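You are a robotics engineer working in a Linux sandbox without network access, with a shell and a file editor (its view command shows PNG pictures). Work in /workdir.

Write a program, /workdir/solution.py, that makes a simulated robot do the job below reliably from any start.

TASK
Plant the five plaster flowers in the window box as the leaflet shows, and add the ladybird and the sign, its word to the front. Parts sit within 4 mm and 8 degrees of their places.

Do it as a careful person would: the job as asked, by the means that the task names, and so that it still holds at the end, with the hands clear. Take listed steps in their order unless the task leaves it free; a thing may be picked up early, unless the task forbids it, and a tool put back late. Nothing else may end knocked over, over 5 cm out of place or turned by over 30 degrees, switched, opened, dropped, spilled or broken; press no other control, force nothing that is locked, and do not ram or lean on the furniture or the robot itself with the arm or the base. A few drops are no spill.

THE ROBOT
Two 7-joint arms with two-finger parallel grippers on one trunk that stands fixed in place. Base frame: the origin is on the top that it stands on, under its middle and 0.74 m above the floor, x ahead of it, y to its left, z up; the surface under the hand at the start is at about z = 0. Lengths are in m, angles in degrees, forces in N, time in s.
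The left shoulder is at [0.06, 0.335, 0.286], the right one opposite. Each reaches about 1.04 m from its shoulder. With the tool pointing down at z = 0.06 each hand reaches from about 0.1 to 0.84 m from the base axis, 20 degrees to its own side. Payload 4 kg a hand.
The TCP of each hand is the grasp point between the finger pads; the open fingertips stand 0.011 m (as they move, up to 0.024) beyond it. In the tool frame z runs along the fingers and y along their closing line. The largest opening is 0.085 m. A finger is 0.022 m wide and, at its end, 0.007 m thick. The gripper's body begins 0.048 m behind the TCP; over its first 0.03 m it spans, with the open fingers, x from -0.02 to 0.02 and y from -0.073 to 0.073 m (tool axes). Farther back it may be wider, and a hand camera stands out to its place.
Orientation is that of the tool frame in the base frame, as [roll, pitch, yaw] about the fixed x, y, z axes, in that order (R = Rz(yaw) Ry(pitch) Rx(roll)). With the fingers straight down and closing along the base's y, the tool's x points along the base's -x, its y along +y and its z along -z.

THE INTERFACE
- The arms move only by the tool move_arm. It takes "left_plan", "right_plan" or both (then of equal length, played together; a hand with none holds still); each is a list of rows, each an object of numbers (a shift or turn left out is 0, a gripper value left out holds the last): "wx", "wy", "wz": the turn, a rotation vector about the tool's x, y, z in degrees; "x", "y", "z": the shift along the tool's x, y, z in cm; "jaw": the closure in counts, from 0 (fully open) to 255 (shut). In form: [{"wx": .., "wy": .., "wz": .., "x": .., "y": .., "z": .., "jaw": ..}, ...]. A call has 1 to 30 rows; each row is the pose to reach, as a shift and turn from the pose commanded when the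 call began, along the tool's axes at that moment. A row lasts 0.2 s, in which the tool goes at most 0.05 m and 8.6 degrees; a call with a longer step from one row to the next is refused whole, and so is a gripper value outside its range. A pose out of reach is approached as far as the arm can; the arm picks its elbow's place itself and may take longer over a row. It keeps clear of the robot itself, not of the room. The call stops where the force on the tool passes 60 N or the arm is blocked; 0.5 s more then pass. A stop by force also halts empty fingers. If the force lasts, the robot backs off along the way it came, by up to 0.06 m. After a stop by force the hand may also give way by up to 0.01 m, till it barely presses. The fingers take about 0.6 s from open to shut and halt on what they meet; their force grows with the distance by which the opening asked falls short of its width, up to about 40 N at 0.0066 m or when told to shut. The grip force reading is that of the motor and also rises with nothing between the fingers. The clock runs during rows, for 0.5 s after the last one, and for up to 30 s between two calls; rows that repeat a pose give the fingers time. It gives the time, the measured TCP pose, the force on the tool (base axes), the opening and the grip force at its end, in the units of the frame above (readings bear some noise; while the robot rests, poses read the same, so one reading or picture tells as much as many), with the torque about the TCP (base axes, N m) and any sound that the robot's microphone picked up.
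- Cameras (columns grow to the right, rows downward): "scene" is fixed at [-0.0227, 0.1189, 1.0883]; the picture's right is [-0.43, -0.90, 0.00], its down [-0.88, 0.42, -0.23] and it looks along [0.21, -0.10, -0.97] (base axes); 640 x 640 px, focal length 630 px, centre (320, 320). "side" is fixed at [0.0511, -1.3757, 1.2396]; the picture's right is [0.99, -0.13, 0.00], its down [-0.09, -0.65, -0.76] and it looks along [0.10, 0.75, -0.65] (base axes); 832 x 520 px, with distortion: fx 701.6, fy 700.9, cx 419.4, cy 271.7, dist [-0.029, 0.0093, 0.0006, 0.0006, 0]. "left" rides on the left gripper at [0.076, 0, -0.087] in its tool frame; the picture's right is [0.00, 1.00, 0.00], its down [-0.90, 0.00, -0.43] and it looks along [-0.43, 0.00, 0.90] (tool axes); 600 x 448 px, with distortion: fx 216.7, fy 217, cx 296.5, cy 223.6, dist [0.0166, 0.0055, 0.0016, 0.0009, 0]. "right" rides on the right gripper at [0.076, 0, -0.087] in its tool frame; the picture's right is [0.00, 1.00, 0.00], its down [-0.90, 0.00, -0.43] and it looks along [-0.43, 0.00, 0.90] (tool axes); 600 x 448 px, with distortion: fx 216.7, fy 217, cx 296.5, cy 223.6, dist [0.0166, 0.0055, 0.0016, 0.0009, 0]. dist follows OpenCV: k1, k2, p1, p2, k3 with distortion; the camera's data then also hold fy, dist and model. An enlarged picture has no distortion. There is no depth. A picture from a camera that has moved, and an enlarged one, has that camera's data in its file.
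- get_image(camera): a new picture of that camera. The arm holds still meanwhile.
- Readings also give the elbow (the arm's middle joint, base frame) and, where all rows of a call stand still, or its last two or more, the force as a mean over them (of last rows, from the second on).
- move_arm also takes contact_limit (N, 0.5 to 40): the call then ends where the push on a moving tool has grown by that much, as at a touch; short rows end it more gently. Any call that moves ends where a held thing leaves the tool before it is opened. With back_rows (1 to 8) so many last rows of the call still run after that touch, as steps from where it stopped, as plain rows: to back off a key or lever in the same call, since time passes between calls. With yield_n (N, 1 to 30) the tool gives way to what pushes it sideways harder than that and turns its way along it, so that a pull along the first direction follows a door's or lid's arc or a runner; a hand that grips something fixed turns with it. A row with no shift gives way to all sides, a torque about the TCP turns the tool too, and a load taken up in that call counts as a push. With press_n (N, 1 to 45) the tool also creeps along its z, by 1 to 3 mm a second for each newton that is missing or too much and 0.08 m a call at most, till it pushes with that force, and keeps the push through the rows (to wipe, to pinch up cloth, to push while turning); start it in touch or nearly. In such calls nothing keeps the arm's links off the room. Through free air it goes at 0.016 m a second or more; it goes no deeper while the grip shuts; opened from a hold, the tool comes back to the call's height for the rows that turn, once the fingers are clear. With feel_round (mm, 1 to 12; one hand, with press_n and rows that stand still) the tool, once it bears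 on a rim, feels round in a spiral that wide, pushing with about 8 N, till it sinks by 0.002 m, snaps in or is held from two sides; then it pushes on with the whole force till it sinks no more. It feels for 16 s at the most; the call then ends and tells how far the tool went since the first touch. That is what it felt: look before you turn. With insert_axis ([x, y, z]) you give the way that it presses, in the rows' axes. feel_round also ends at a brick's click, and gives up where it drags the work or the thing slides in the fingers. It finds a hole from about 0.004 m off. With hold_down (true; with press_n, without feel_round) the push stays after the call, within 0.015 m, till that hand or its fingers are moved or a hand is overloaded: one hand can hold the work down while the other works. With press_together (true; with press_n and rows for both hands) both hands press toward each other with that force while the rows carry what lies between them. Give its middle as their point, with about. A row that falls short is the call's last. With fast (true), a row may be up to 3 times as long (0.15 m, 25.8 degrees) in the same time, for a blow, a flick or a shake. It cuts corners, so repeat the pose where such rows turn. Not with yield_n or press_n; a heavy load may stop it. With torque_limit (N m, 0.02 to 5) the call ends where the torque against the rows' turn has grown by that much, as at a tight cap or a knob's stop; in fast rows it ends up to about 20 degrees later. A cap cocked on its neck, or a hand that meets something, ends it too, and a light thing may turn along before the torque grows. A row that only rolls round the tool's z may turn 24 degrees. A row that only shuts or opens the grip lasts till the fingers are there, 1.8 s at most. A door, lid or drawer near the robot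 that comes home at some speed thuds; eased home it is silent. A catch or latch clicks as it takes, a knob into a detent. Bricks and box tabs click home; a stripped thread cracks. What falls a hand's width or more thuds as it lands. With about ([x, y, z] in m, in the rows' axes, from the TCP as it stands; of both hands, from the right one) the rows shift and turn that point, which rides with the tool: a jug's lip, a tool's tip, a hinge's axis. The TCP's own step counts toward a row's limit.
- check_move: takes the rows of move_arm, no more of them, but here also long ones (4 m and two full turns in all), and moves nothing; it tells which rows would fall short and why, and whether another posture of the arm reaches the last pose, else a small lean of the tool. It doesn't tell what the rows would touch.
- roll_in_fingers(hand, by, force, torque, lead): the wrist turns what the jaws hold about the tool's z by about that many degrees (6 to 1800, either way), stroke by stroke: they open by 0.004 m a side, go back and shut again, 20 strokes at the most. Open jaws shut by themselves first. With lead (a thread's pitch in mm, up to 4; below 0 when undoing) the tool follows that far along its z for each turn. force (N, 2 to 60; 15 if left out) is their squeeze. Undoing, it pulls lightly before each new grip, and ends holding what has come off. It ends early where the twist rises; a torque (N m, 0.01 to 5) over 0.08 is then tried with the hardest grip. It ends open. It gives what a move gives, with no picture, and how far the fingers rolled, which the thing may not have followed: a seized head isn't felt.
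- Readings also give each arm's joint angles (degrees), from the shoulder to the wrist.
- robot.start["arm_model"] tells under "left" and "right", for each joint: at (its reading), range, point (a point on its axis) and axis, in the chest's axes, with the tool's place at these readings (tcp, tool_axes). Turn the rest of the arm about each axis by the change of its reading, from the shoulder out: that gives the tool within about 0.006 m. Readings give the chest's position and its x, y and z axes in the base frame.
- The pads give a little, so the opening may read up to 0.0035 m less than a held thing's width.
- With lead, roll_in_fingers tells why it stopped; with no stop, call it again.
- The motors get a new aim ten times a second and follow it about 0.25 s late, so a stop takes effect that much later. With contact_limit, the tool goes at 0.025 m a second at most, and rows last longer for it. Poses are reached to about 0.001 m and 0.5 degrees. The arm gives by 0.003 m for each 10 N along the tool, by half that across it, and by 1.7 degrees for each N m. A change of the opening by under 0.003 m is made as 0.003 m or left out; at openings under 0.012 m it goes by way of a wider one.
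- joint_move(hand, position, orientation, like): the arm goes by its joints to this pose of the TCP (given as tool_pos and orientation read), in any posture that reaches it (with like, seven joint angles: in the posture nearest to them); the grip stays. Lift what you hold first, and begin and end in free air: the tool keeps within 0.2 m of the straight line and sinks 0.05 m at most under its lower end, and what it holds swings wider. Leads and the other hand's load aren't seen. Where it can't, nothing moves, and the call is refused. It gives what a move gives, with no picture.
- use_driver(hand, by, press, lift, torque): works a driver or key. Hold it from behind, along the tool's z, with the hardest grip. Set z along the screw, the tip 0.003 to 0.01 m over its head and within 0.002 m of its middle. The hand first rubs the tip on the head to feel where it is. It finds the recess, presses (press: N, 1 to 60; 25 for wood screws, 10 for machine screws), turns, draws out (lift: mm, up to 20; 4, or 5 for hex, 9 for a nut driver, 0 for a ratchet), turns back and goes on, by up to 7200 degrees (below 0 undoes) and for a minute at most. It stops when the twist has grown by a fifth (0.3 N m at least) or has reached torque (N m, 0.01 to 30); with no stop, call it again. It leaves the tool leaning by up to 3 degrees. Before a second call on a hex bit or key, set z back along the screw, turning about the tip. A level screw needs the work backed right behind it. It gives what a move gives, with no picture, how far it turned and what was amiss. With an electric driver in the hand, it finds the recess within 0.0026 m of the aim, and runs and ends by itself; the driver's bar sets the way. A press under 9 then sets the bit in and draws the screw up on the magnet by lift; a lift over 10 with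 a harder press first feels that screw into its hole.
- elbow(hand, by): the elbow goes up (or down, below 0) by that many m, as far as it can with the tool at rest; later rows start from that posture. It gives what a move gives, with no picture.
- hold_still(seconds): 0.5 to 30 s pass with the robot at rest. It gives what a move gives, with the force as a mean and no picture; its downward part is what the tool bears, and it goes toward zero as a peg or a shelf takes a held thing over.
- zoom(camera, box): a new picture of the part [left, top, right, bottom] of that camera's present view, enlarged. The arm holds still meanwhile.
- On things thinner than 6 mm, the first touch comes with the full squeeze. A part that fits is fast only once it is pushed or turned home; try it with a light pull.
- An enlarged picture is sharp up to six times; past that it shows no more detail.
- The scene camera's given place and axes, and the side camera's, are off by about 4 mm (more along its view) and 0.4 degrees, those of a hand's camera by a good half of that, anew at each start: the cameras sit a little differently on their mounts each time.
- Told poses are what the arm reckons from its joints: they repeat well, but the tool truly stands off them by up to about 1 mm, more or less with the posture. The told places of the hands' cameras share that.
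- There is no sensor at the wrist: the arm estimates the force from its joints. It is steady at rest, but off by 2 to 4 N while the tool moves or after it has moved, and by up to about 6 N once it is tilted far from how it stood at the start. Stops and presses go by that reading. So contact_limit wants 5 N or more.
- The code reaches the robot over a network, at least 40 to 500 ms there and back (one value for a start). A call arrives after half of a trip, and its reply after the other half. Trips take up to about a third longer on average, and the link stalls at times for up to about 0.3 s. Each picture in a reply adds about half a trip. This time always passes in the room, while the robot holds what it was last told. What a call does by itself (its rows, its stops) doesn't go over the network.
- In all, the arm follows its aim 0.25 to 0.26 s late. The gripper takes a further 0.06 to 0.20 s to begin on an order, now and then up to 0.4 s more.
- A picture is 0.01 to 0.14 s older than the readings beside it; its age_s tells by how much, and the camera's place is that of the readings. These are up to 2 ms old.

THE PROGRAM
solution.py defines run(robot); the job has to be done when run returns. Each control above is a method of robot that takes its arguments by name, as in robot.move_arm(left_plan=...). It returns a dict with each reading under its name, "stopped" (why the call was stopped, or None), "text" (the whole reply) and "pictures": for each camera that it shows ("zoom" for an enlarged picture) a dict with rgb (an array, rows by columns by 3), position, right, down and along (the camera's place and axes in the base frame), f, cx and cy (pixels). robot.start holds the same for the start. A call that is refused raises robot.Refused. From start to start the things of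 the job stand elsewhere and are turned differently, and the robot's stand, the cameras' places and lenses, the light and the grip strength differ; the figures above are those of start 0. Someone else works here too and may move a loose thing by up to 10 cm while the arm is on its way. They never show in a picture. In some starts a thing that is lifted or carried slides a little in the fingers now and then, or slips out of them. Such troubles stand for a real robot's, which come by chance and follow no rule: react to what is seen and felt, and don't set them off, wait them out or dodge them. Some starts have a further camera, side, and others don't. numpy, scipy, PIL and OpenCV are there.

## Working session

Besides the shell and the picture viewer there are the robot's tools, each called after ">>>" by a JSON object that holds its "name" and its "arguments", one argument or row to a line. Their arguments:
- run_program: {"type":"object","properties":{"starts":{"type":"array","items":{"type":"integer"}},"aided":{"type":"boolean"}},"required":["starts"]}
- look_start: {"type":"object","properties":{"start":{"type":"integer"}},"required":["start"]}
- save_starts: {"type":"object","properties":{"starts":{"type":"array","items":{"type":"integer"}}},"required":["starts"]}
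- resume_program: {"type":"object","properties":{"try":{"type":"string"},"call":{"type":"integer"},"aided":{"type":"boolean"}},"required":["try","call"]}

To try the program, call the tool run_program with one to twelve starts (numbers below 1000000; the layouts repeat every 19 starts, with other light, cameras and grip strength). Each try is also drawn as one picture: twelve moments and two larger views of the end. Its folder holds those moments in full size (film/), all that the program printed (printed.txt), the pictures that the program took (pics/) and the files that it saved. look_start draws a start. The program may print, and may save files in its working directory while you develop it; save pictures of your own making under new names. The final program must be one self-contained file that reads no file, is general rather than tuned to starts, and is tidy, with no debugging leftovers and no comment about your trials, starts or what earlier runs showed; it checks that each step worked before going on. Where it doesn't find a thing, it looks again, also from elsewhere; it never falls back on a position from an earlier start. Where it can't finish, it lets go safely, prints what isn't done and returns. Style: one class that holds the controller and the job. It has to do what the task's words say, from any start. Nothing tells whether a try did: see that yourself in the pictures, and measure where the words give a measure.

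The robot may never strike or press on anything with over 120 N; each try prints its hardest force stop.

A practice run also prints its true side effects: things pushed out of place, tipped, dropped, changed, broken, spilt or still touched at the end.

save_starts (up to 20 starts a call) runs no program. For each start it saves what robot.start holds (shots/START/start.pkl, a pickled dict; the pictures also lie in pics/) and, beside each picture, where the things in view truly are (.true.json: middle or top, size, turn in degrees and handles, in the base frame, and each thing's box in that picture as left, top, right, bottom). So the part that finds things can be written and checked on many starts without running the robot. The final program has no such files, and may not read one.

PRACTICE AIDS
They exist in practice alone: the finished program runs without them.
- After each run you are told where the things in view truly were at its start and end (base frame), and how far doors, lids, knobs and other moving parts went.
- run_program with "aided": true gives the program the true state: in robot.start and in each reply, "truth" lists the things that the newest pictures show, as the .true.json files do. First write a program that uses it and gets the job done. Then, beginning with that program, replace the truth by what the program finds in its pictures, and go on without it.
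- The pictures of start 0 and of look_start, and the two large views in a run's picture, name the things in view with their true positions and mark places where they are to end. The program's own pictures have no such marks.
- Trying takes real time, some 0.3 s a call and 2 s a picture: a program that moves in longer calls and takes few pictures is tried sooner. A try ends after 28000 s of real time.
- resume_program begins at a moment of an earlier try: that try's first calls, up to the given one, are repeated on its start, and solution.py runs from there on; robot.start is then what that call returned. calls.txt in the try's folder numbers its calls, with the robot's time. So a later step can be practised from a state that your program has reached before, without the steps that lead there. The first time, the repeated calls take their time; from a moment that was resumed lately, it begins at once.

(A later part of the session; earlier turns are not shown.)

```bash
cd /workdir && f=$(ls -d runs/025_start55*)/log.txt; awk '$1>=250 && $1<=292' $f | sed 's/  */ /g' | cut -c1-260
```

```text
 250 552.4 feel r [297.7 -72.2 96. ] [179.0, -15.0, 115.8] q [ 29 24 -7 127 -26 28 104] F [-0.5, -0.9, -0.7] w 20.8 17.7 stopped in row 18 (right hand): TOUCH
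 250 552.4 LOWER True off (-0.1 -0.0 -1.5 | 0.3 -0.1 -0.1) early 0.0
 251 552.4 stands True [0.72]
 252 554.3 jaw r [297.7 -72.2 95.9] [179.0, -15.0, 115.8] q [ 29 24 -7 127 -26 28 104] F [-0.6, -1.0, -1.7] w 35.2 0.1
 253 556.1 mv r [297.8 -72.4 138.7] [179.0, -15.0, 115.8] q [ 30 18 -5 124 -22 37 99] F [-0.9, -1.8, -3.2] w 35.2 0.0
 254 557.8 mv r [304.1 -86.8 196.5] [179.2, -15.0, 115.7] q [ 28 12 -3 119 -19 49 96] F [-0.7, -1.1, -2.0] w 35.2 0.0
 255 557.8 measure leaf pair True [295.4 -67.8 68.3 y127.0 lean0.2] (-0.0 -0.0 0.0 | 0.0 0.0 -0.4) [1.0, 1.0, 1.0, 0.28]
 255 557.8 done leaf pair (-0.6 -0.5 -0.0 | 0.1 -0.2 -0.4)
 255 557.8 ===== leaf pair x 120 cpu 28
 255 557.8 plan 4.33 ('right', '[102.4 36.6 24.4 y7.2 lean15.0]', 'w 56 tight 0.45')
 256 560.2 mv r [304.6 -86. 210.5] [179.2, -15.0, 115.7] q [ 29 10 -3 117 -18 52 95] F [-0.8, -0.8, -2.8] w 35.2 0.0
 257 568.9 jm r [118. 38.7 214.5] [-179.6, 14.9, 7.5] q [ 70 19 1 104 -15 65 -55] F [-0.3, -0.8, -2.1] w 35.2 0.1
 258 571.3 mv r [117.8 38.6 92.5] [-179.9, 15.1, 7.2] q [ 69 31 -1 113 -18 44 -49] F [-0.9, -1.1, -1.8] w 35.2 0.1
 259 571.3 measure leaf pair True [97.7 36.0 -0.0 y97.2 lean0.0] (0.0 0.4 0.0 | 0.0 0.0 -0.1) [1.0, 1.0, 1.0, 0.32]
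 260 573.4 jaw r [117.9 38.8 92.7] [-179.9, 15.1, 7.2] q [ 69 31 -1 113 -18 44 -49] F [-0.8, -1.0, -1.8] w 70.0 0.1
 261 577.5 feel r [101.7 36.5 24.8] [-179.9, 15.1, 7.2] q [ 69 40 -4 116 -21 32 -46] F [-1.4, -1.9, -1.2] w 70.4 0.2
 262 578.9 jaw r [101.7 36.5 24.8] [-179.9, 15.1, 7.2] q [ 69 40 -4 116 -21 32 -46] F [-1.5, -2.0, -1.1] w 51.2 0.0
 263 580.2 jaw r [101.7 36.5 24.7] [-179.9, 15.1, 7.2] q [ 69 40 -4 116 -21 32 -46] F [-1.5, -1.9, -1.1] w 46.4 0.0
 264 581.6 jaw r [101.7 36.5 24.7] [-179.9, 15.1, 7.2] q [ 69 40 -4 116 -21 32 -46] F [-1.4, -2.0, -1.0] w 70.0 0.1
 265 582.9 mv r [102.6 36.8 34.3] [-179.9, 15.1, 7.2] q [ 69 38 -4 116 -21 34 -47] F [-0.5, -1.1, -3.4] w 70.4 0.1
 266 584.6 mv r [117.6 38.5 92.8] [-179.9, 15.1, 7.2] q [ 69 31 -2 113 -18 44 -49] F [-2.0, -1.6, -2.7] w 70.4 0.1
 266 584.6 ** leaf pair: the fingers did not get hold of it
 266 584.6 plan 4.67 ('left', '[107.2 37.2 25.0 y-172.8 lean30.0]', 'w 56 tight 0.00')
 267 586.9 mv r [118. 39. 203.3] [-179.9, 15.0, 7.2] q [ 69 20 -1 105 -15 63 -55] F [-1.2, -1.0, -1.8] w 70.4 0.0
 268 590.4 jm r [ 375.9 -221.7 286.3] [-173.3, 4.6, 5.1] q [ 14 8 2 103 -8 73 -4] F [-0.6, 0.1, -1.6] w 70.4 0.1
 269 594.0 jm r [ 256.1 -530.1 360.4] [-179.8, -0.1, 0.1] q [-40 -4 6 101 0 84 46] F [0.4, -0.4, -2.3] w 70.4 0.1
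 270 601.5 jm l [137. 41.2 218.4] [180.0, -30.2, -172.8] q [ 49 16 0 114 -26 70 138] F [0.1, -0.3, -0.2] w 24.0 0.2
 271 603.9 mv l [137.3 41.5 87. ] [180.0, -30.2, -172.8] q [ 47 32 -2 123 -33 47 151] F [-0.1, 0.3, 0.4] w 24.0 0.1
 272 603.9 measure leaf pair False [97.7 36.0 -0.0 y97.2 lean0.0] (0.0 0.0 0.0 | 0.0 0.0 -0.0) [0.09, 0.16, 0.07, 0.14]
 272 603.9 ** leaf pair: it is not where it was
 274 603.9 scan left ['leaf pair[75.7 -22.2 0.0 y106.6 lean0.0]'] missing []
 274 603.9 plan 10.51 ('left', '[90.7 -17.8 24.2 y-163.4 lean45.0]', 'w 56 tight 1.79')
 275 608.3 mv l [136.3 41.4 211.8] [180.0, -30.2, -172.8] q [ 49 17 -1 115 -27 68 138] F [-1.1, 0.1, -0.4] w 24.0 0.1
 276 610.0 jm l [132. -5.8 218.6] [179.8, -45.2, -163.3] q [ 42 25 -2 112 -39 74 141] F [0.3, 0.2, 0.3] w 24.0 0.1
 277 612.7 mv l [131.3 -5.8 76.5] [179.8, -45.2, -163.4] q [ 41 44 -4 117 -45 54 157] F [-1.5, -1.2, 0.3] w 24.0 0.3
 278 612.7 measure leaf pair True [75.9 -22.3 0.0 y106.5 lean0.0] (-0.1 -0.2 0.0 | 0.0 0.0 -0.1) [1.0, 1.0, 1.0, 0.29]
 279 614.9 jaw l [131.3 -5.8 76.7] [179.9, -45.2, -163.4] q [ 41 44 -4 117 -45 54 157] F [-1.5, -1.2, 0.2] w 70.4 0.0
 280 618.9 feel l [ 90.7 -18.3 24.2] [179.9, -45.2, -163.4] q [ 44 51 -8 120 -54 44 164] F [-0.7, -1.8, 0.9] w 70.4 0.0
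 281 620.4 jaw l [ 90.7 -18.2 24.7] [179.8, -45.2, -163.4] q [ 44 51 -8 120 -54 44 164] F [-1.1, -1.7, 2.4] w 52.4 1.5
 282 621.8 jaw l [ 91.2 -18.1 24.1] [179.8, -45.3, -163.4] q [ 43 51 -8 120 -53 44 164] F [-0.1, -1.6, 2.3] w 46.0 0.2
 283 623.3 jaw l [ 91. -18.1 24. ] [179.8, -45.3, -163.3] q [ 43 51 -9 120 -53 44 164] F [-0.7, -1.7, 0.5] w 70.0 0.0
 284 624.5 mv l [ 91.1 -17.8 34.5] [179.9, -45.2, -163.4] q [ 44 50 -8 120 -53 45 163] F [-0.3, -0.1, -0.2] w 70.4 0.1
 285 626.0 mv l [132.2 -5.4 76.3] [-179.9, -44.8, -163.5] q [ 41 43 -4 117 -46 54 158] F [0.8, -2.1, 1.1] w 70.4 0.1
 285 626.0 ** leaf pair: the fingers did not get hold of it
 285 626.0 plan 12.52 ('left', '[90.9 -17.8 24.2 y-163.5 lean45.0]', 'w 56 tight 1.82')
 286 627.7 mv l [131.9 -5.5 76.2] [-179.9, -44.8, -163.6] q [ 41 43 -4 117 -46 54 158] F [0.8, -2.0, 1.2] w 70.4 0.0
 287 627.7 measure leaf pair True [70.8 -26.6 0.0 y101.6 lean0.0] (-2.7 6.0 0.0 | 0.0 0.0 -4.9) [1.0, 1.0, 1.0, 1.0]
 288 629.4 jaw l [131.9 -5.5 76.2] [-179.9, -44.8, -163.6] q [ 41 43 -4 117 -46 54 158] F [0.8, -2.1, 1.1] w 70.4 0.0
 289 633.7 feel l [ 86.1 -23.5 24.1] [179.8, -45.0, -168.4] q [ 47 52 -8 117 -49 47 161] F [-1.2, 0.8, -0.1] w 70.0 0.1
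 290 635.5 jaw l [ 86.5 -23.5 24.2] [179.8, -45.0, -168.4] q [ 46 52 -8 117 -49 47 161] F [-1.5, 1.3, -0.5] w 51.6 0.1
 291 636.8 jaw l [ 86.6 -23.5 24.2] [179.9, -45.0, -168.4] q [ 46 52 -8 117 -49 47 161] F [-1.5, 1.3, -0.4] w 46.7 0.1
 292 638.2 jaw l [ 86.6 -23.5 24.1] [179.8, -45.0, -168.4] q [ 46 52 -8 117 -49 47 161] F [-1.4, 1.3, -0.4] w 70.8 0.0
```

```bash
cd /workdir && ls runs/025_start55/ov runs/025_start55/film runs/025_start55/pics | tail -130 | tr '\n' ' '; f=$(ls -d runs/025_start55*)/log.txt; awk '$1>=292 && $1<=335' $f | grep -E "plan|measure|\*\*|jaw" | sed 's/ q \[[^]]*\]//; s/  */ /g' | cut -c1-200
```

```text
090_zoom.json 090_zoom.png 094_left.json 094_left.png 098_zoom.json 098_zoom.png 103_zoom.json 103_zoom.png 113_zoom.json 113_zoom.png 118_left.json 118_left.png 123_zoom.json 123_zoom.png 126_zoom.json 126_zoom.png 136_zoom.json 136_zoom.png 140_left.json 140_left.png 144_zoom.json 144_zoom.png 148_zoom.json 148_zoom.png 158_zoom.json 158_zoom.png 163_left.json 163_left.png 167_zoom.json 167_zoom.png 170_zoom.json 170_zoom.png 180_zoom.json 180_zoom.png 184_left.json 184_left.png 188_zoom.json 188_zoom.png 192_zoom.json 192_zoom.png 202_zoom.json 202_zoom.png 207_left.json 207_left.png 211_zoom.json 211_zoom.png 216_zoom.json 216_zoom.png 226_zoom.json 226_zoom.png 230_right.json 230_right.png 234_zoom.json 234_zoom.png 237_zoom.json 237_zoom.png 247_zoom.json 247_zoom.png 250_right.json 250_right.png 255_zoom.json 255_zoom.png 258_zoom.json 258_zoom.png 268_zoom.json 268_zoom.png 272_right.json 272_right.png 276_zoom.json 276_zoom.png 279_zoom.json 279_zoom.png 289_zoom.json 289_zoom.png 292_right.json 292_right.png 297_zoom.json 297_zoom.png 301_zoom.json 301_zoom.png 315_zoom.json 315_zoom.png 316_left.json 316_left.png 317_zoom.json 317_zoom.png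 321_zoom.json 321_zoom.png 331_zoom.json 331_zoom.png 340_zoom.json 340_zoom.png 342_zoom.json 342_zoom.png 354_zoom.json 354_zoom.png 366_zoom.json 366_zoom.png 377_zoom.json 377_zoom.png 387_zoom.json 387_zoom.png 390_left.json 390_left.png 394_zoom.json 394_zoom.png 398_zoom.json 398_zoom.png 408_zoom.json 408_zoom.png 411_left.json 411_left.png 415_zoom.json 415_zoom.png 420_zoom.json 420_zoom.png 430_zoom.json 430_zoom.png 433_right.json 433_right.png 437_zoom.json 437_zoom.png 444_zoom.json 444_zoom.png 453_zoom.json 453_zoom.png 457_left.json 457_left.png 461_zoom.json 461_zoom.png  292 638.2 jaw l [ 86.6 -23.5 24.1] [179.8, -45.0, -168.4] F [-1.4, 1.3, -0.4] w 70.8 0.0
 294 641.1 ** leaf pair: the fingers did not get hold of it
 294 641.1 plan 11.64 ('left', '[86.2 -23.4 24.2 y-168.4 lean45.0]', 'w 56 tight 1.11')
 296 642.8 measure leaf pair True [60.2 -31.5 0.0 y92.2 lean0.0] (-2.7 11.4 0.0 | 0.0 0.0 -9.4) [0.95, 0.95, 0.96, 0.31]
 296 642.8 ** leaf pair: it lies otherwise than was thought
 296 642.8 plan 10.42 ('left', '[75.9 -30.9 24.2 y-177.8 lean45.0]', 'w 56 tight 1.92')
 298 645.4 measure leaf pair True [60.3 -31.5 0.0 y92.2 lean0.0] (0.1 -0.1 -0.0 | 0.0 0.0 -0.0) [0.96, 0.96, 0.96, 0.3]
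 299 647.2 jaw l [119. -29.1 76.5] [-180.0, -45.0, -177.7] F [0.8, -0.9, -2.3] w 70.8 0.2
 301 652.5 jaw l [ 75.9 -30.9 24.5] [-180.0, -45.0, -177.7] F [-1.1, -3.5, 2.3] w 51.6 0.0
 302 654.0 jaw l [ 75.9 -30.9 24.4] [-180.0, -45.0, -177.6] F [-1.1, -3.4, 1.8] w 45.6 0.0
 303 655.2 jaw l [ 75.8 -30.9 24.3] [-180.0, -45.0, -177.6] F [-1.2, -3.5, 1.8] w 70.8 0.1
 305 658.1 ** leaf pair: the fingers did not get hold of it
 305 658.1 plan 10.72 ('left', '[76.0 -30.9 24.2 y2.2 lean45.0]', 'w 56 tight 1.91')
 309 673.3 measure leaf pair True [53.2 -32.1 0.0 y87.4 lean0.0] (-0.3 7.2 -0.0 | 0.0 0.0 -4.8) [0.97, 1.0, 0.91, 1.0]
 310 675.0 jaw l [118.2 -29.1 76.4] [179.7, 45.2, 1.9] F [0.8, -1.2, 0.8] w 70.8 0.0
 312 679.8 jaw l [ 72. -32.4 36.7] [179.7, 44.9, -2.7] F [-0.1, 0.9, 2.5] w 51.6 0.1
 313 681.1 jaw l [ 72. -32.4 36.7] [179.7, 44.9, -2.7] F [-0.1, 1.0, 2.5] w 46.7 0.1
 314 682.5 jaw l [ 72.1 -32.4 36.6] [179.7, 44.9, -2.7] F [-0.1, 1.0, 2.5] w 70.8 0.0
 316 685.3 ** leaf pair: the fingers did not get hold of it
 316 685.3 plan 11.94 ('left', '[68.8 -32.8 24.2 y177.4 lean45.0]', 'w 56 tight 3.13')
 320 700.5 measure leaf pair True [52.6 -32.4 0.0 y88.2 lean0.0] (-0.4 0.5 -0.0 | 0.0 0.0 0.9) [0.89, 0.89, 0.89, 0.28]
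 321 702.3 jaw l [111.2 -35. 76.5] [-179.9, -45.2, 177.2] F [-2.0, 0.3, 0.8] w 70.8 0.1
 323 706.9 jaw l [ 72. -32.5 37.9] [179.6, -44.9, 178.5] F [-2.0, -0.5, 1.3] w 51.6 0.0
 324 708.1 jaw l [ 72. -32.5 37.8] [179.6, -44.9, 178.5] F [-2.0, -0.4, 1.3] w 46.7 0.1
 325 709.6 jaw l [ 72. -32.5 37.8] [179.6, -44.9, 178.5] F [-2.0, -0.5, 1.3] w 70.8 0.1
 327 712.3 ** leaf pair: the fingers did not get hold of it
 327 712.3 plan 0.18 ('left', '[458.0 47.3 29.8 y178.0 lean0.0]', 'w 38 tight 0.00')
 331 719.8 measure yellow daisy True [457.6 48.2 0.0 y58.0 lean0.0] (0.6 0.8 0.0 | 0.0 0.0 0.0) [1.0, 1.0, 1.0, 1.0]
 332 721.8 jaw l [457.5 47.6 99.9] [-179.9, 0.0, 177.9] F [0.2, -1.1, 2.6] w 52.8 0.1
 334 727.5 jaw l [458. 48.3 29.6] [-179.9, 0.0, 178.0] F [-1.1, 0.6, 1.3] w 38.4 17.6
```

View /workdir/runs/025_start55/film.png

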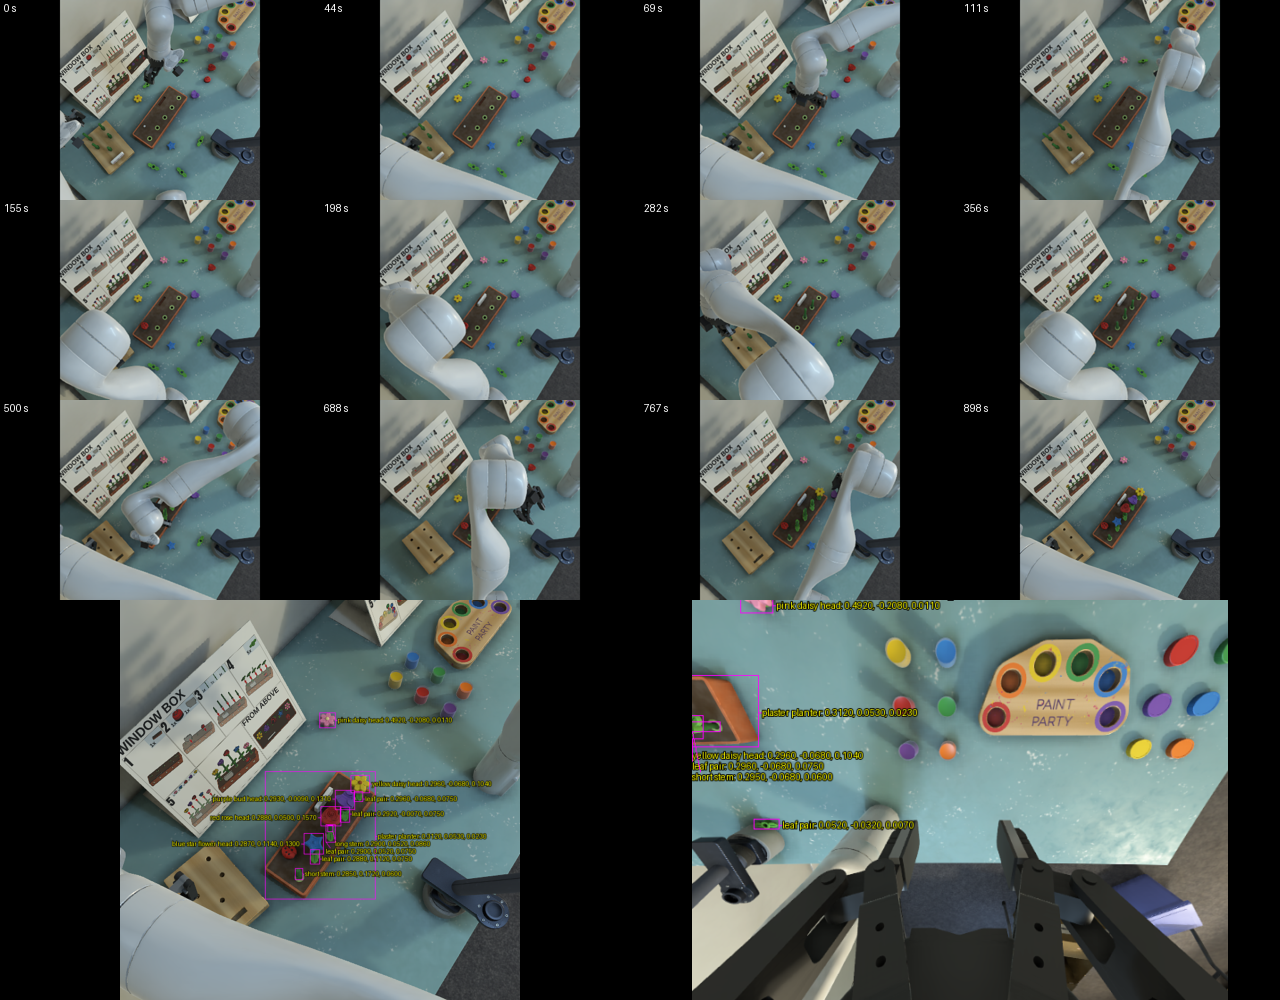

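```bash
cd /workdir && ls -d runs/* | wc -l; grep -l "left the tool" runs/*/log.txt; echo; cat st2.py; python st2.py 024 025 2>&1 | tail -30; echo; grep -h "\*\*" runs/02[045]_*/log.txt | sed 's/.*\*\* //; s/^[a-z ]*: //' | sort | uniq -c | sort -rn
```

```text
63
runs/024_start20/log.txt
runs/025_start52/log.txt

import re,glob,sys,numpy as np
def vec(s): return np.array(s.replace('|',' ').replace(',',' ').split(),float)
rows=[]
for f in sorted(glob.glob(f'runs/{sys.argv[1]}*/log.txt')):
    kind=None
    for l in open(f):
        if '=====' in l: kind=re.search(r'===== (.*) x ',l)[1]; R={}
        if kind!='leaf pair': continue
        w=l.split()
        if w[2]=='measure' and 'turn' not in R: R['y']=float(re.search(r' y(\S+) ',l)[1])
        if w[2]=='jaw' and 'turn' not in R:
            m=re.search(r'\] \[([^\]]*)\] q.* w (\S+) (\S+)',l)
            if float(m[3])>10: o=vec(m[1]); R.update(turn=(o[2]-R['y']+90)%180-90,lean=o[1],w=float(m[2]),F=float(m[3]))
        if w[2]=='load' and 'dy' not in R: R['dy']=vec(re.search(r'load \(([^)]*)\)',l)[1])[5]; R['tag']=f.split('/')[1][4:]+':'+w[0]
        if w[2]=='LOWER' and 'z' not in R: R['z']=vec(re.search(r'off \(([^)]*)\)',l)[1])[2]-float(w[-1])*1e3
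        if w[2]=='feel': R['w2']=float(re.search(r' w (\S+) ',l)[1])
        if w[2]=='measure' and 'z' in R and 'end' not in R: R['end']=vec(re.search(r'\(([^)]*)\)',l)[1])[5]; rows.append(R)
for R in sorted(rows,key=lambda R:(round(R['turn']/15),R['dy'])): print(f"{R['tag']:12s} turn {R['turn']:6.1f} lean {R['lean']:4.0f} w {R['w']} {R['w2']} F {R['F']:4.0f} dyaw {R['dy']:5.1f} sum {R['turn']+R['dy']:5.1f} z {R['z']:5.1f} end {R['end']:5.1f}")
start25:202  turn   -0.1 lean    0 w 20.7 20.7 F   18 dyaw  -0.0 sum  -0.1 z   0.0 end   0.2
start31:190  turn    0.0 lean    0 w 20.8 20.8 F   18 dyaw   0.0 sum   0.0 z   0.4 end   0.1
start31:249  turn    0.1 lean    0 w 20.8 20.8 F   19 dyaw  -0.0 sum   0.1 z   0.1 end   0.1
start32:242  turn    0.0 lean   -0 w 20.7 20.7 F   18 dyaw  -0.0 sum   0.0 z  -0.9 end   0.0
start33:213  turn   -0.1 lean  -15 w 20.8 20.8 F   21 dyaw   0.0 sum  -0.1 z   0.5 end   0.1
start33:235  turn    0.0 lean   15 w 20.8 20.8 F   22 dyaw   0.0 sum   0.0 z  -1.1 end  -0.1
start19:184  turn    0.0 lean    0 w 20.7 20.7 F   22 dyaw   0.1 sum   0.1 z   0.6 end  -1.4
start19:205  turn   -0.1 lean    0 w 20.7 20.7 F   22 dyaw   0.1 sum   0.0 z  -0.4 end   0.1
start19:224  turn   -0.1 lean    0 w 20.7 20.7 F   23 dyaw   0.1 sum   0.0 z  -0.4 end   0.2
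start21:191  turn   -0.2 lean    0 w 20.8 20.8 F   21 dyaw   0.1 sum  -0.1 z   0.3 end   0.2
start26:183  turn   -0.1 lean    0 w 20.8 20.8 F   17 dyaw   0.1 sum   0.0 z   0.7 end   0.1
start26:221  turn   -0.1 lean   -0 w 20.8 20.8 F   21 dyaw   0.1 sum   0.0 z  -0.7 end   0.1
start29:231  turn   -0.1 lean   15 w 20.8 20.8 F   25 dyaw   0.1 sum   0.0 z  -0.0 end  -0.0
start30:227  turn   -0.1 lean   -0 w 20.8 20.8 F   26 dyaw   0.1 sum  -0.0 z  -0.4 end   0.1
start32:183  turn   -0.2 lean    0 w 20.7 20.7 F   18 dyaw   0.1 sum  -0.1 z  -0.5 end  -2.4
start32:223  turn   -0.2 lean    0 w 20.7 20.7 F   18 dyaw   0.1 sum  -0.1 z  -0.8 end   0.2
start20:308  turn   -0.3 lean   15 w 20.8 20.8 F   18 dyaw   0.2 sum  -0.1 z  -0.1 end  -0.1
start23:206  turn    0.3 lean   15 w 20.9 20.9 F   20 dyaw   0.2 sum   0.5 z  -0.7 end   0.1
start23:246  turn   -0.2 lean   30 w 20.9 20.9 F   20 dyaw   0.2 sum  -0.0 z  -0.8 end  -0.1
start26:202  turn   -0.2 lean   -0 w 20.8 20.8 F   17 dyaw   0.2 sum  -0.0 z   0.0 end  -0.2
start20:194  turn   -0.2 lean    0 w 20.8 20.8 F   18 dyaw   0.3 sum   0.1 z   0.4 end   5.6
start20:254  turn   -0.2 lean    0 w 20.8 20.8 F   19 dyaw   0.3 sum   0.1 z  -0.1 end   4.2
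start23:187  turn   -0.1 lean    0 w 20.9 20.9 F   20 dyaw   0.3 sum   0.2 z   0.6 end   0.1
start25:223  turn   -0.2 lean    0 w 20.7 20.7 F   18 dyaw   0.3 sum   0.1 z  -2.1 end  -0.3
start33:274  turn   14.8 lean   15 w 20.5 20.8 F   21 dyaw  -6.3 sum   8.5 z   0.1 end   3.0
start30:247  turn   89.9 lean   15 w 56.0 56.0 F   21 dyaw  -0.5 sum  89.4 z  -0.7 end   0.5
start23:266  turn   89.8 lean  -15 w 56.0 56.0 F   18 dyaw   0.1 sum  89.9 z  -1.2 end   0.3
start21:273  turn   89.9 lean  -15 w 55.9 55.9 F   21 dyaw   0.7 sum  90.6 z  -0.6 end  -0.3
start31:271  turn   89.8 lean   15 w 56.4 56.4 F   18 dyaw   1.5 sum  91.3 z  -0.6 end  -1.2
start20:344  turn   89.7 lean   30 w 52.4 20.8 F   15 dyaw   5.8 sum  95.5 z   0.3 end  -0.4

     29 it did not go in
     27 The window box is planted.
     23 the fingers did not get hold of it
     15 its place is not where it was
     13 it is not where it was
     12 it lies otherwise than was thought
     11 it has to come in otherwise than was thought
      7 it is out of reach
      5 the left arm was stopped (stopped (left hand): the arm was blocked (hand on something outside); the commanded pose is now the measured one)
      5 it is nowhere to be seen
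      3 the left arm was stopped (stopped (left hand): the arm was blocked; the commanded pose is now the measured one)
      3 Not in place: short stem, leaf pair, pink daisy
      2 it does not sit right
      2 Not in place: leaf pair, pink daisy
      1 it has left the fingers
      1 Stopped: the left arm was stopped (stopped (left hand): the arm was blocked (hand on something outside); the commanded pose is now the measured one)
      1 Not in place: sign
      1 Not in place: red rose
      1 Not in place: leaf pair, yellow daisy, pink daisy, purple bud, blue star, red rose
      1 Not in place: leaf pair, red rose
```

```bash
cd /workdir && for d in runs/024_* runs/025_*; do echo -n "$(basename $d): "; grep -E " loose | load " $d/log.txt | awk '/loose/{n=$4" "$5} / load /{ match($0,/tool axes \(([^|]*)\|/,a); split(a[1],v," "); if (v[3]<-1.8||v[3]>1.8) printf "%s@%d:%.1f  ", n,$1,v[3]} END{print ""}'; done 2>&1 | head -30; cat fake.py
```

```text
024_start19: red rose@366:2.3  
024_start20: 
024_start21: 
024_start22: 
024_start23: 
024_start25: leaf pair@262:4.6  
024_start26: 
024_start29: 
024_start30: medium stem@109:-2.3  
024_start31: 
024_start32: red rose@385:-2.5  
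024_start33: medium stem@110:-2.3  
025_start38: 
025_start39: 
025_start41: 
025_start42: 
025_start43: 
025_start46: 
025_start47: leaf pair@224:2.5  leaf pair@265:2.7  
025_start52: 
025_start53: 
025_start54: 
025_start55: 
025_start56: 
import sys,time,glob
from off import *
exec(open('src/e_job.py').read())
def truth(i):
    seen={}
    for f in glob.glob(f'shots/{i}/pics/*.true.json'):
        for t in json.load(open(f))['things']: seen[(t['name'],tuple(t['centre']))]=t
    return list(seen.values())
class Fake:
    class Refused(Exception): pass
    def __init__(s,i):
        s.start=start(i); s.st=dict(s.start); s.m={h:arm_model(s.start,h) for h in HANDS}; s.t=0; s.w=None
    def put(s,h,T,q):
        s.st=dict(s.st); s.st[h+'_tool_pos']=T[:3,3].tolist(); s.st[h+'_orientation']=Rotation.from_matrix(T[:3,:3]).as_euler('xyz',degrees=True).tolist(); s.st[h+'_joint angles']=list(q); s.st['stopped']=None
        return s.st
    def move_arm(s,**k):
        h='left' if 'left_plan' in k else 'right'; rows=k[h+'_plan']; T0=toolpose(s.st,h); q=s.st[h+'_joint angles']
        if 'jaw' in rows[0]:
            w=.0852-rows[0]['jaw']*.000334; s.st=dict(s.st); g=s.low and abs(s.st[h+'_width']-.019-w)<.0011; s.st[h+'_width']=s.st[h+'_width']-.014 if g else w; s.st[h+'_grasp_force']=20*g; s.t+=1.2; return s.st
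        for r in rows[::3]+rows[-1:]:
            T=T0@nudge([r['x']/100,r['y']/100,r['z']/100,r['wx']*DEG,r['wy']*DEG,r['wz']*DEG]); q,c=follow(s.m[h],[q],T[None]); q=q[0]
        if np.isinf(c[0]): print('      !! limit',h,q.round())
        s.t+=.5+.2*len(rows); s.low='contact_limit' in k
        return s.put(h,T,q)
    def joint_move(s,hand,position,orientation,like):
        s.t+=1.5+abs(np.array(like)-s.st[hand+'_joint angles']).max()/22; s.low=False
        return s.put(hand,frame(*position,*orientation[::-1]),like)
class W(WindowBox):
    def look(s,*a,**k): return None
    def measure(s,p,h): return True
    def measure_load(s,v): pass
    def measure_place(s,v,step): return s.goal(step)
    def planter_stands(s,h): return True
    def lower(s,r):
        s.move(r.hand,r.entry,raised(r.low,early_release(r))); return True
    def cheapest(s,plans):
        c,r=super().cheapest(plans)
        if r is not None:
            lean=np.degrees(np.arccos(np.clip(-r.low[2,2],-1,1)))
            s.nt+=f' [{r.hand[0]} c{c:.1f} t{r.crowding:.1f} l{lean:.0f} w{r.grip.width*1e3:.0f}'+(f' e{early_release(r)*1e3:.0f}' if early_release(r) else '')+']'
            s.worst=max(s.worst,c)
        else: s.nt+=' [none]'; s.worst=99
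        return c,r
    def leg(s,*a):
        o=super().leg(*a); s.tt.append(round(o[0],1)); return o
    def travel(s,hand,goal,posture):
        s.tt=[]; q=s.angles(hand)
        try: super().travel(hand,goal,posture)
        finally:
            if len(s.tt)>1: print('      travel',hand,q.round(),posture.round(),*s.tt[:15])
    def put_aside(s): s.nt+=' ASIDE'; super().put_aside()
NAMES={'red rose head':ROSE,'yellow daisy head':YELLOW,'pink daisy head':PINK,'purple bud head':BUD,'blue star flower head':STAR,'leaf pair':LEAF}
def setup(i,cls=W):
    f=Fake(i); w=cls(f); T=truth(i); f.w='grip'; f.low=False; w.nt=''; w.worst=0
    P=[t for t in T if 'planter' in t['name']][0]; L=[t for t in T if t['name']=='long stem'][0]
    w.shift(w.planter,frame(*P['centre'][:2],0,P['yaw'])); w.shift(w.rack,frame(*L['centre'][:2],0,L['yaw'])@frame(.035,-.072))
    for t in T:
        if t['name'] in NAMES:
            p=[p for p in w.missing() if p.kind is NAMES[t['name']]][0]; p.pose=frame(*t['centre'][:2],0,t['yaw'])
    rose=[p for p in w.parts if p.kind is ROSE][0]; best=(0,None)
    for v in w.views.values():
        for m,t in patches(v,'red',.012,4e-4,16e-4):
            if norm(m[:2]-rose.pose[:2,3])>.035 and t>.2:
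                p,o,sh=recognise(v,LADYBIRD.shape,['red'],frame(*m[:2]),[0,90,180,270],.01)
                if o>best[0]: best=(o,p)
    [p for p in w.parts if p.kind is LADYBIRD][0].pose=best[1]
    w.map_others(list(w.views.values()))
    return f,w
if __name__=='__main__':
  for i in map(int,sys.argv[1:]):
    f,w=setup(i); t0=time.time(); print('== layout',i,'others',len(w.others),'lady',w.parts[6].pose[:2,3])
    for step in w.steps:
        w.nt=''; w.worst=0; w.carry_out(step)
        if w.worst>6 or len(sys.argv)==2: print(f'  {step.kind.name:13s}',w.nt)
    print(f'  cpu {time.time()-t0:.0f} sim {f.t:.0f}',[s.kind.name for s in w.steps if not s.part])
```

```bash
cd /workdir && f=runs/024_start20/log.txt; grep -n "left the tool" $f | cut -c1-50; n=$(grep "left the tool" $f | awk '{print $1}' | head -1); awk -v n=$n '$1>=n-16 && $1<=n+14' $f | sed 's/ q \[[^]]*\]//; s/  */ /g' | cut -c1-230; grep -E "^ *[0-9]+ +[0-9.]+ load" runs/025_start47/log.txt | cut -c1-160
```

```text
371: 287  612.0     jaw l [  18.6 -101.6   27.2] [
418: 323  685.3     jaw l [ 95.6 -26.9  27.8] [179
 271 572.7 jm r [339.5 -97.1 222.6] [179.9, -15.1, 126.6] F [0.4, -0.5, 1.7] w 20.8 18.1
 272 574.0 mv r [339.8 -97.6 221.1] [179.9, -15.1, 126.5] F [-1.3, -0.8, 1.4] w 20.8 18.8
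 273 574.0 loose leaf pair
 273 574.0 load (-0.1 0.7 -0.0 | 0.0 -0.1 -0.0) tool axes (0.1 0.7 -0.0 | -0.0 -0.1 -0.0) [0.91, 0.91, 0.9, 0.91, 0.9]
 273 574.0 place [327.6 -79.2 67.9 y-53.7 lean0.2] planter [304.5 -20.3 -0.0 y-88.7 lean0.0] rel (-0.6 0.2 -0.4 | 0.1 -0.2 0.0) [1.0]
 274 578.1 feel r [331. -83.2 163.1] [179.9, -15.1, 126.5] F [-1.6, -0.7, 1.6] w 20.8 18.6
 275 584.1 feel r [331.6 -83. 96.6] [179.9, -15.0, 126.5] F [-1.1, 0.8, 2.6] w 20.8 18.5 stopped in row 20 (right hand): TOUCH
 275 584.1 LOWER True off (0.2 -0.3 -0.2 | 0.1 -0.1 0.2) early 0.0
 276 584.1 stands True [0.59]
 277 586.0 jaw r [331.6 -83.1 96.6] [179.9, -15.0, 126.5] F [-1.2, 0.9, 1.5] w 35.3 0.1
 278 588.2 mv r [330.9 -83.7 163. ] [179.9, -15.0, 126.5] F [0.2, 1.0, -1.4] w 35.3 0.1
 279 589.7 mv r [340.5 -96.3 221.8] [179.8, -15.0, 126.4] F [-1.3, -1.5, 1.6] w 35.3 0.1
 280 589.7 measure leaf pair True [328.5 -79.1 67.9 y-53.8 lean0.2] (0.5 0.8 -0.0 | -0.0 -0.0 -0.1) [1.0, 0.99, 1.0, 0.28]
 280 589.7 done leaf pair (-0.1 1.0 -0.4 | 0.1 -0.2 -0.1)
 280 589.7 ===== leaf pair x -120 cpu 48
 280 589.7 plan 5.75 ('left', '[19.0 -98.9 25.0 y-43.8 lean30.0]', 'w 56 tight 1.25')
 281 595.7 jm r [ 255.5 -529.6 360.4] [-180.0, -0.3, 0.1] F [-0.9, 0.2, -0.1] w 35.3 0.1
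 282 600.4 jm l [ 39.6 -119.7 218.1] [179.9, 29.9, -43.7] F [-1.4, -0.3, 2.6] w 23.9 0.0
 283 602.8 mv l [ 40.6 -119.6 86.8] [180.0, 30.1, -43.7] F [-0.3, 1.3, 2.2] w 23.9 0.1
 284 602.8 measure leaf pair True [10.8 -94.1 0.0 y46.4 lean0.0] (-2.2 -0.3 0.0 | 0.0 0.0 0.3) [0.99, 0.99, 0.99, 0.99]
 285 605.2 jaw l [ 40.6 -119.7 86.7] [180.0, 30.0, -43.7] F [-0.4, 1.4, 2.4] w 70.7 0.1
 286 609.3 feel l [ 17.4 -100.9 25.4] [180.0, 30.0, -43.7] F [0.0, 1.1, 0.8] w 70.7 0.0
 287 612.0 jaw l [ 18.6 -101.6 27.2] [180.0, 30.0, -43.8] F [0.2, -0.4, 1.7] w 52.1 0.0 stopped in row 1 (left hand): the held thing left the tool; the commanded pose is now the measured one
 288 613.5 jaw l [ 18.7 -101.7 27.4] [180.0, 30.0, -43.8] F [0.8, -0.9, 2.9] w 47.1 0.9
 289 614.7 jaw l [ 18.7 -101.6 27.3] [180.0, 30.0, -43.8] F [0.6, -0.6, 2.0] w 70.4 0.1
 290 615.9 mv l [ 18.5 -101.3 37.5] [180.0, 30.0, -43.8] F [-1.1, -1.0, 1.0] w 70.4 0.0
 291 617.4 mv l [ 39.8 -121.6 87.4] [-180.0, 30.0, -43.7] F [-1.1, 0.2, 2.3] w 70.4 0.0
 291 617.4 ** leaf pair: the fingers did not get hold of it
 291 617.4 plan 5.66 ('left', '[13.9 -97.0 24.4 y-43.6 lean15.0]', 'w 56 tight 2.10')
 292 620.3 mv l [ 38.6 -122. 204.8] [-180.0, 29.9, -43.8] F [-0.6, -0.4, 3.0] w 70.4 0.2
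 293 622.1 jm l [ 25.2 -107.8 214.2] [180.0, 14.9, -43.5] F [-0.7, -0.9, 1.2] w 70.4 0.1
 294 624.6 mv l [ 24.5 -107.6 92.4] [-179.9, 15.0, -43.5] F [-2.8, 1.1, 2.9] w 70.4 0.1
 295 624.6 measure leaf pair True [10.2 -90.3 0.0 y64.7 lean0.0] (2.3 3.1 0.0 | 0.0 0.0 18.2) [1.0, 1.0, 1.0, 1.0]
 295 624.6 ** leaf pair: it lies otherwise than was thought
 295 624.6 plan 3.33 ('left', '[7.8 -95.2 28.9 y-115.3 lean15.0]', 'w 21 tight 1.58')
 296 628.1 mv l [ 25.3 -108.2 203.8] [180.0, 14.9, -43.5] F [-0.5, 0.0, 1.2] w 70.4 0.0
 297 631.8 jm l [ 0.8 -109.6 222.3] [179.9, 15.1, -115.2] F [-0.7, 2.0, 0.9] w 70.4 0.0
 298 634.2 mv l [ 1.1 -109.5 96.7] [179.9, 15.1, -115.1] F [0.9, 2.2, 0.2] w 70.4 0.0
 299 634.2 measure leaf pair True [9.7 -90.0 0.0 y64.6 lean0.0] (0.0 0.6 0.0 | 0.0 0.0 -0.1) [1.0, 1.0, 1.0, 0.31]
 300 636.4 jaw l [ 1.1 -109.4 96.7] [179.9, 15.1, -115.1] F [1.0, 2.1, 0.3] w 35.3 0.1
 301 640.5 feel l [ 8. -94.8 29. ] [179.9, 15.2, -115.1] F [0.2, 1.7, 1.9] w 35.3 0.0
  68  162.5 load (0.1 0.3 -0.1 | 0.8 0.2 1.4) tool axes (-0.2 0.2 -0.0 | -0.0 -0.1 1.6) [0.84, 0.85, 0.86, 0.84, 0.15]
  88  203.3 load (-0.6 -1.1 0.3 | -0.1 -0.0 0.0) tool axes (1.1 0.6 0.0 | 0.0 0.1 0.0) [0.95, 0.94, 0.94, 0.94, 0.12]
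 108  245.1 load (-0.3 0.1 0.0 | -0.1 -0.1 0.1) tool axes (0.5 0.4 0.0 | 0.1 -0.1 0.1) [0.9, 0.9, 0.9, 0.9, 0.81]
 127  285.0 load (-0.2 -0.1 0.0 | -0.3 -0.1 -0.2) tool axes (0.4 0.5 0.0 | 0.3 -0.1 -0.2) [1.0, 1.0, 1.0, 1.0, 0.69]
 146  325.1 load (-0.2 -0.2 0.0 | -0.3 -0.2 0.1) tool axes (0.5 0.4 0.0 | 0.3 -0.2 0.1) [1.0, 1.0, 1.0, 1.0, 0.85]
 165  364.0 load (-0.6 0.0 0.1 | -0.3 -0.2 -1.3) tool axes (0.9 0.5 0.1 | 0.3 -0.2 -1.3) [0.95, 0.96, 0.96, 0.96, 0.58]
 185  404.0 load (1.0 -0.1 -0.5 | -0.6 0.2 -1.8) tool axes (-1.3 0.7 -0.1 | 0.1 0.2 -1.9) [0.8, 0.83, 0.83, 0.83, 0.73]
 205  444.0 load (0.3 0.2 0.0 | 0.0 0.2 -0.1) tool axes (-0.4 0.2 0.0 | -0.0 0.2 -0.1) [0.86, 0.87, 0.86, 0.87, 0.86]
 224  487.7 load (-0.1 0.2 2.5 | 0.0 0.1 5.9) tool axes (0.0 0.2 2.5 | -0.0 0.1 5.9) [0.88, 0.88, 0.89, 0.89, 0.69]
 246  541.2 load (0.6 -0.4 -0.0 | -0.0 0.1 0.2) tool axes (-0.7 -0.4 -0.0 | 0.0 0.1 0.2) [0.97, 0.97, 0.97, 0.98, 0.97]
 265  594.1 load (1.2 -0.2 2.4 | -1.8 0.5 -7.0) tool axes (0.5 -0.3 2.7 | 0.0 0.0 -7.2) [0.81, 0.82, 0.81, 0.81, 0.14]
 267  596.4 load (-0.0 0.0 -0.0 | 0.0 -0.0 0.0) tool axes (-0.0 -0.0 -0.0 | 0.0 0.0 0.0) [0.94, 0.94, 0.94, 0.95, 0.94]
 287  652.7 load (0.5 -0.4 0.1 | -0.1 -0.2 -0.7) tool axes (0.4 -0.5 -0.0 | 0.0 0.1 -0.7) [1.0, 1.0, 1.0, 1.0, 1.0]
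 309  702.3 load (-0.3 0.3 0.0 | 0.0 0.0 0.1) tool axes (0.3 0.3 0.0 | -0.0 0.0 0.1) [0.97, 0.96, 0.97, 0.96, 0.97]
 329  742.5 load (-0.1 0.1 0.0 | -0.1 0.1 -0.3) tool axes (0.0 0.2 0.0 | 0.1 0.1 -0.3) [0.91, 0.9, 0.91, 0.91, 0.16]
 350  786.7 load (-0.3 0.5 -0.0 | -0.0 0.0 0.4) tool axes (0.0 -0.6 -0.0 | -0.0 -0.0 0.4) [0.96, 0.97, 0.96, 0.97, 0.97]
 369  824.3 load (0.1 -1.0 0.0 | -0.1 0.0 -1.6) tool axes (0.5 -0.9 0.0 | 0.0 0.1 -1.6) [1.0, 1.0, 1.0, 1.0, 1.0]
 389  865.5 load (-0.4 0.3 0.1 | 0.2 0.1 0.5) tool axes (-0.3 -0.4 -0.0 | 0.0 0.0 0.5) [1.0, 1.0, 1.0, 1.0, 1.0]
```

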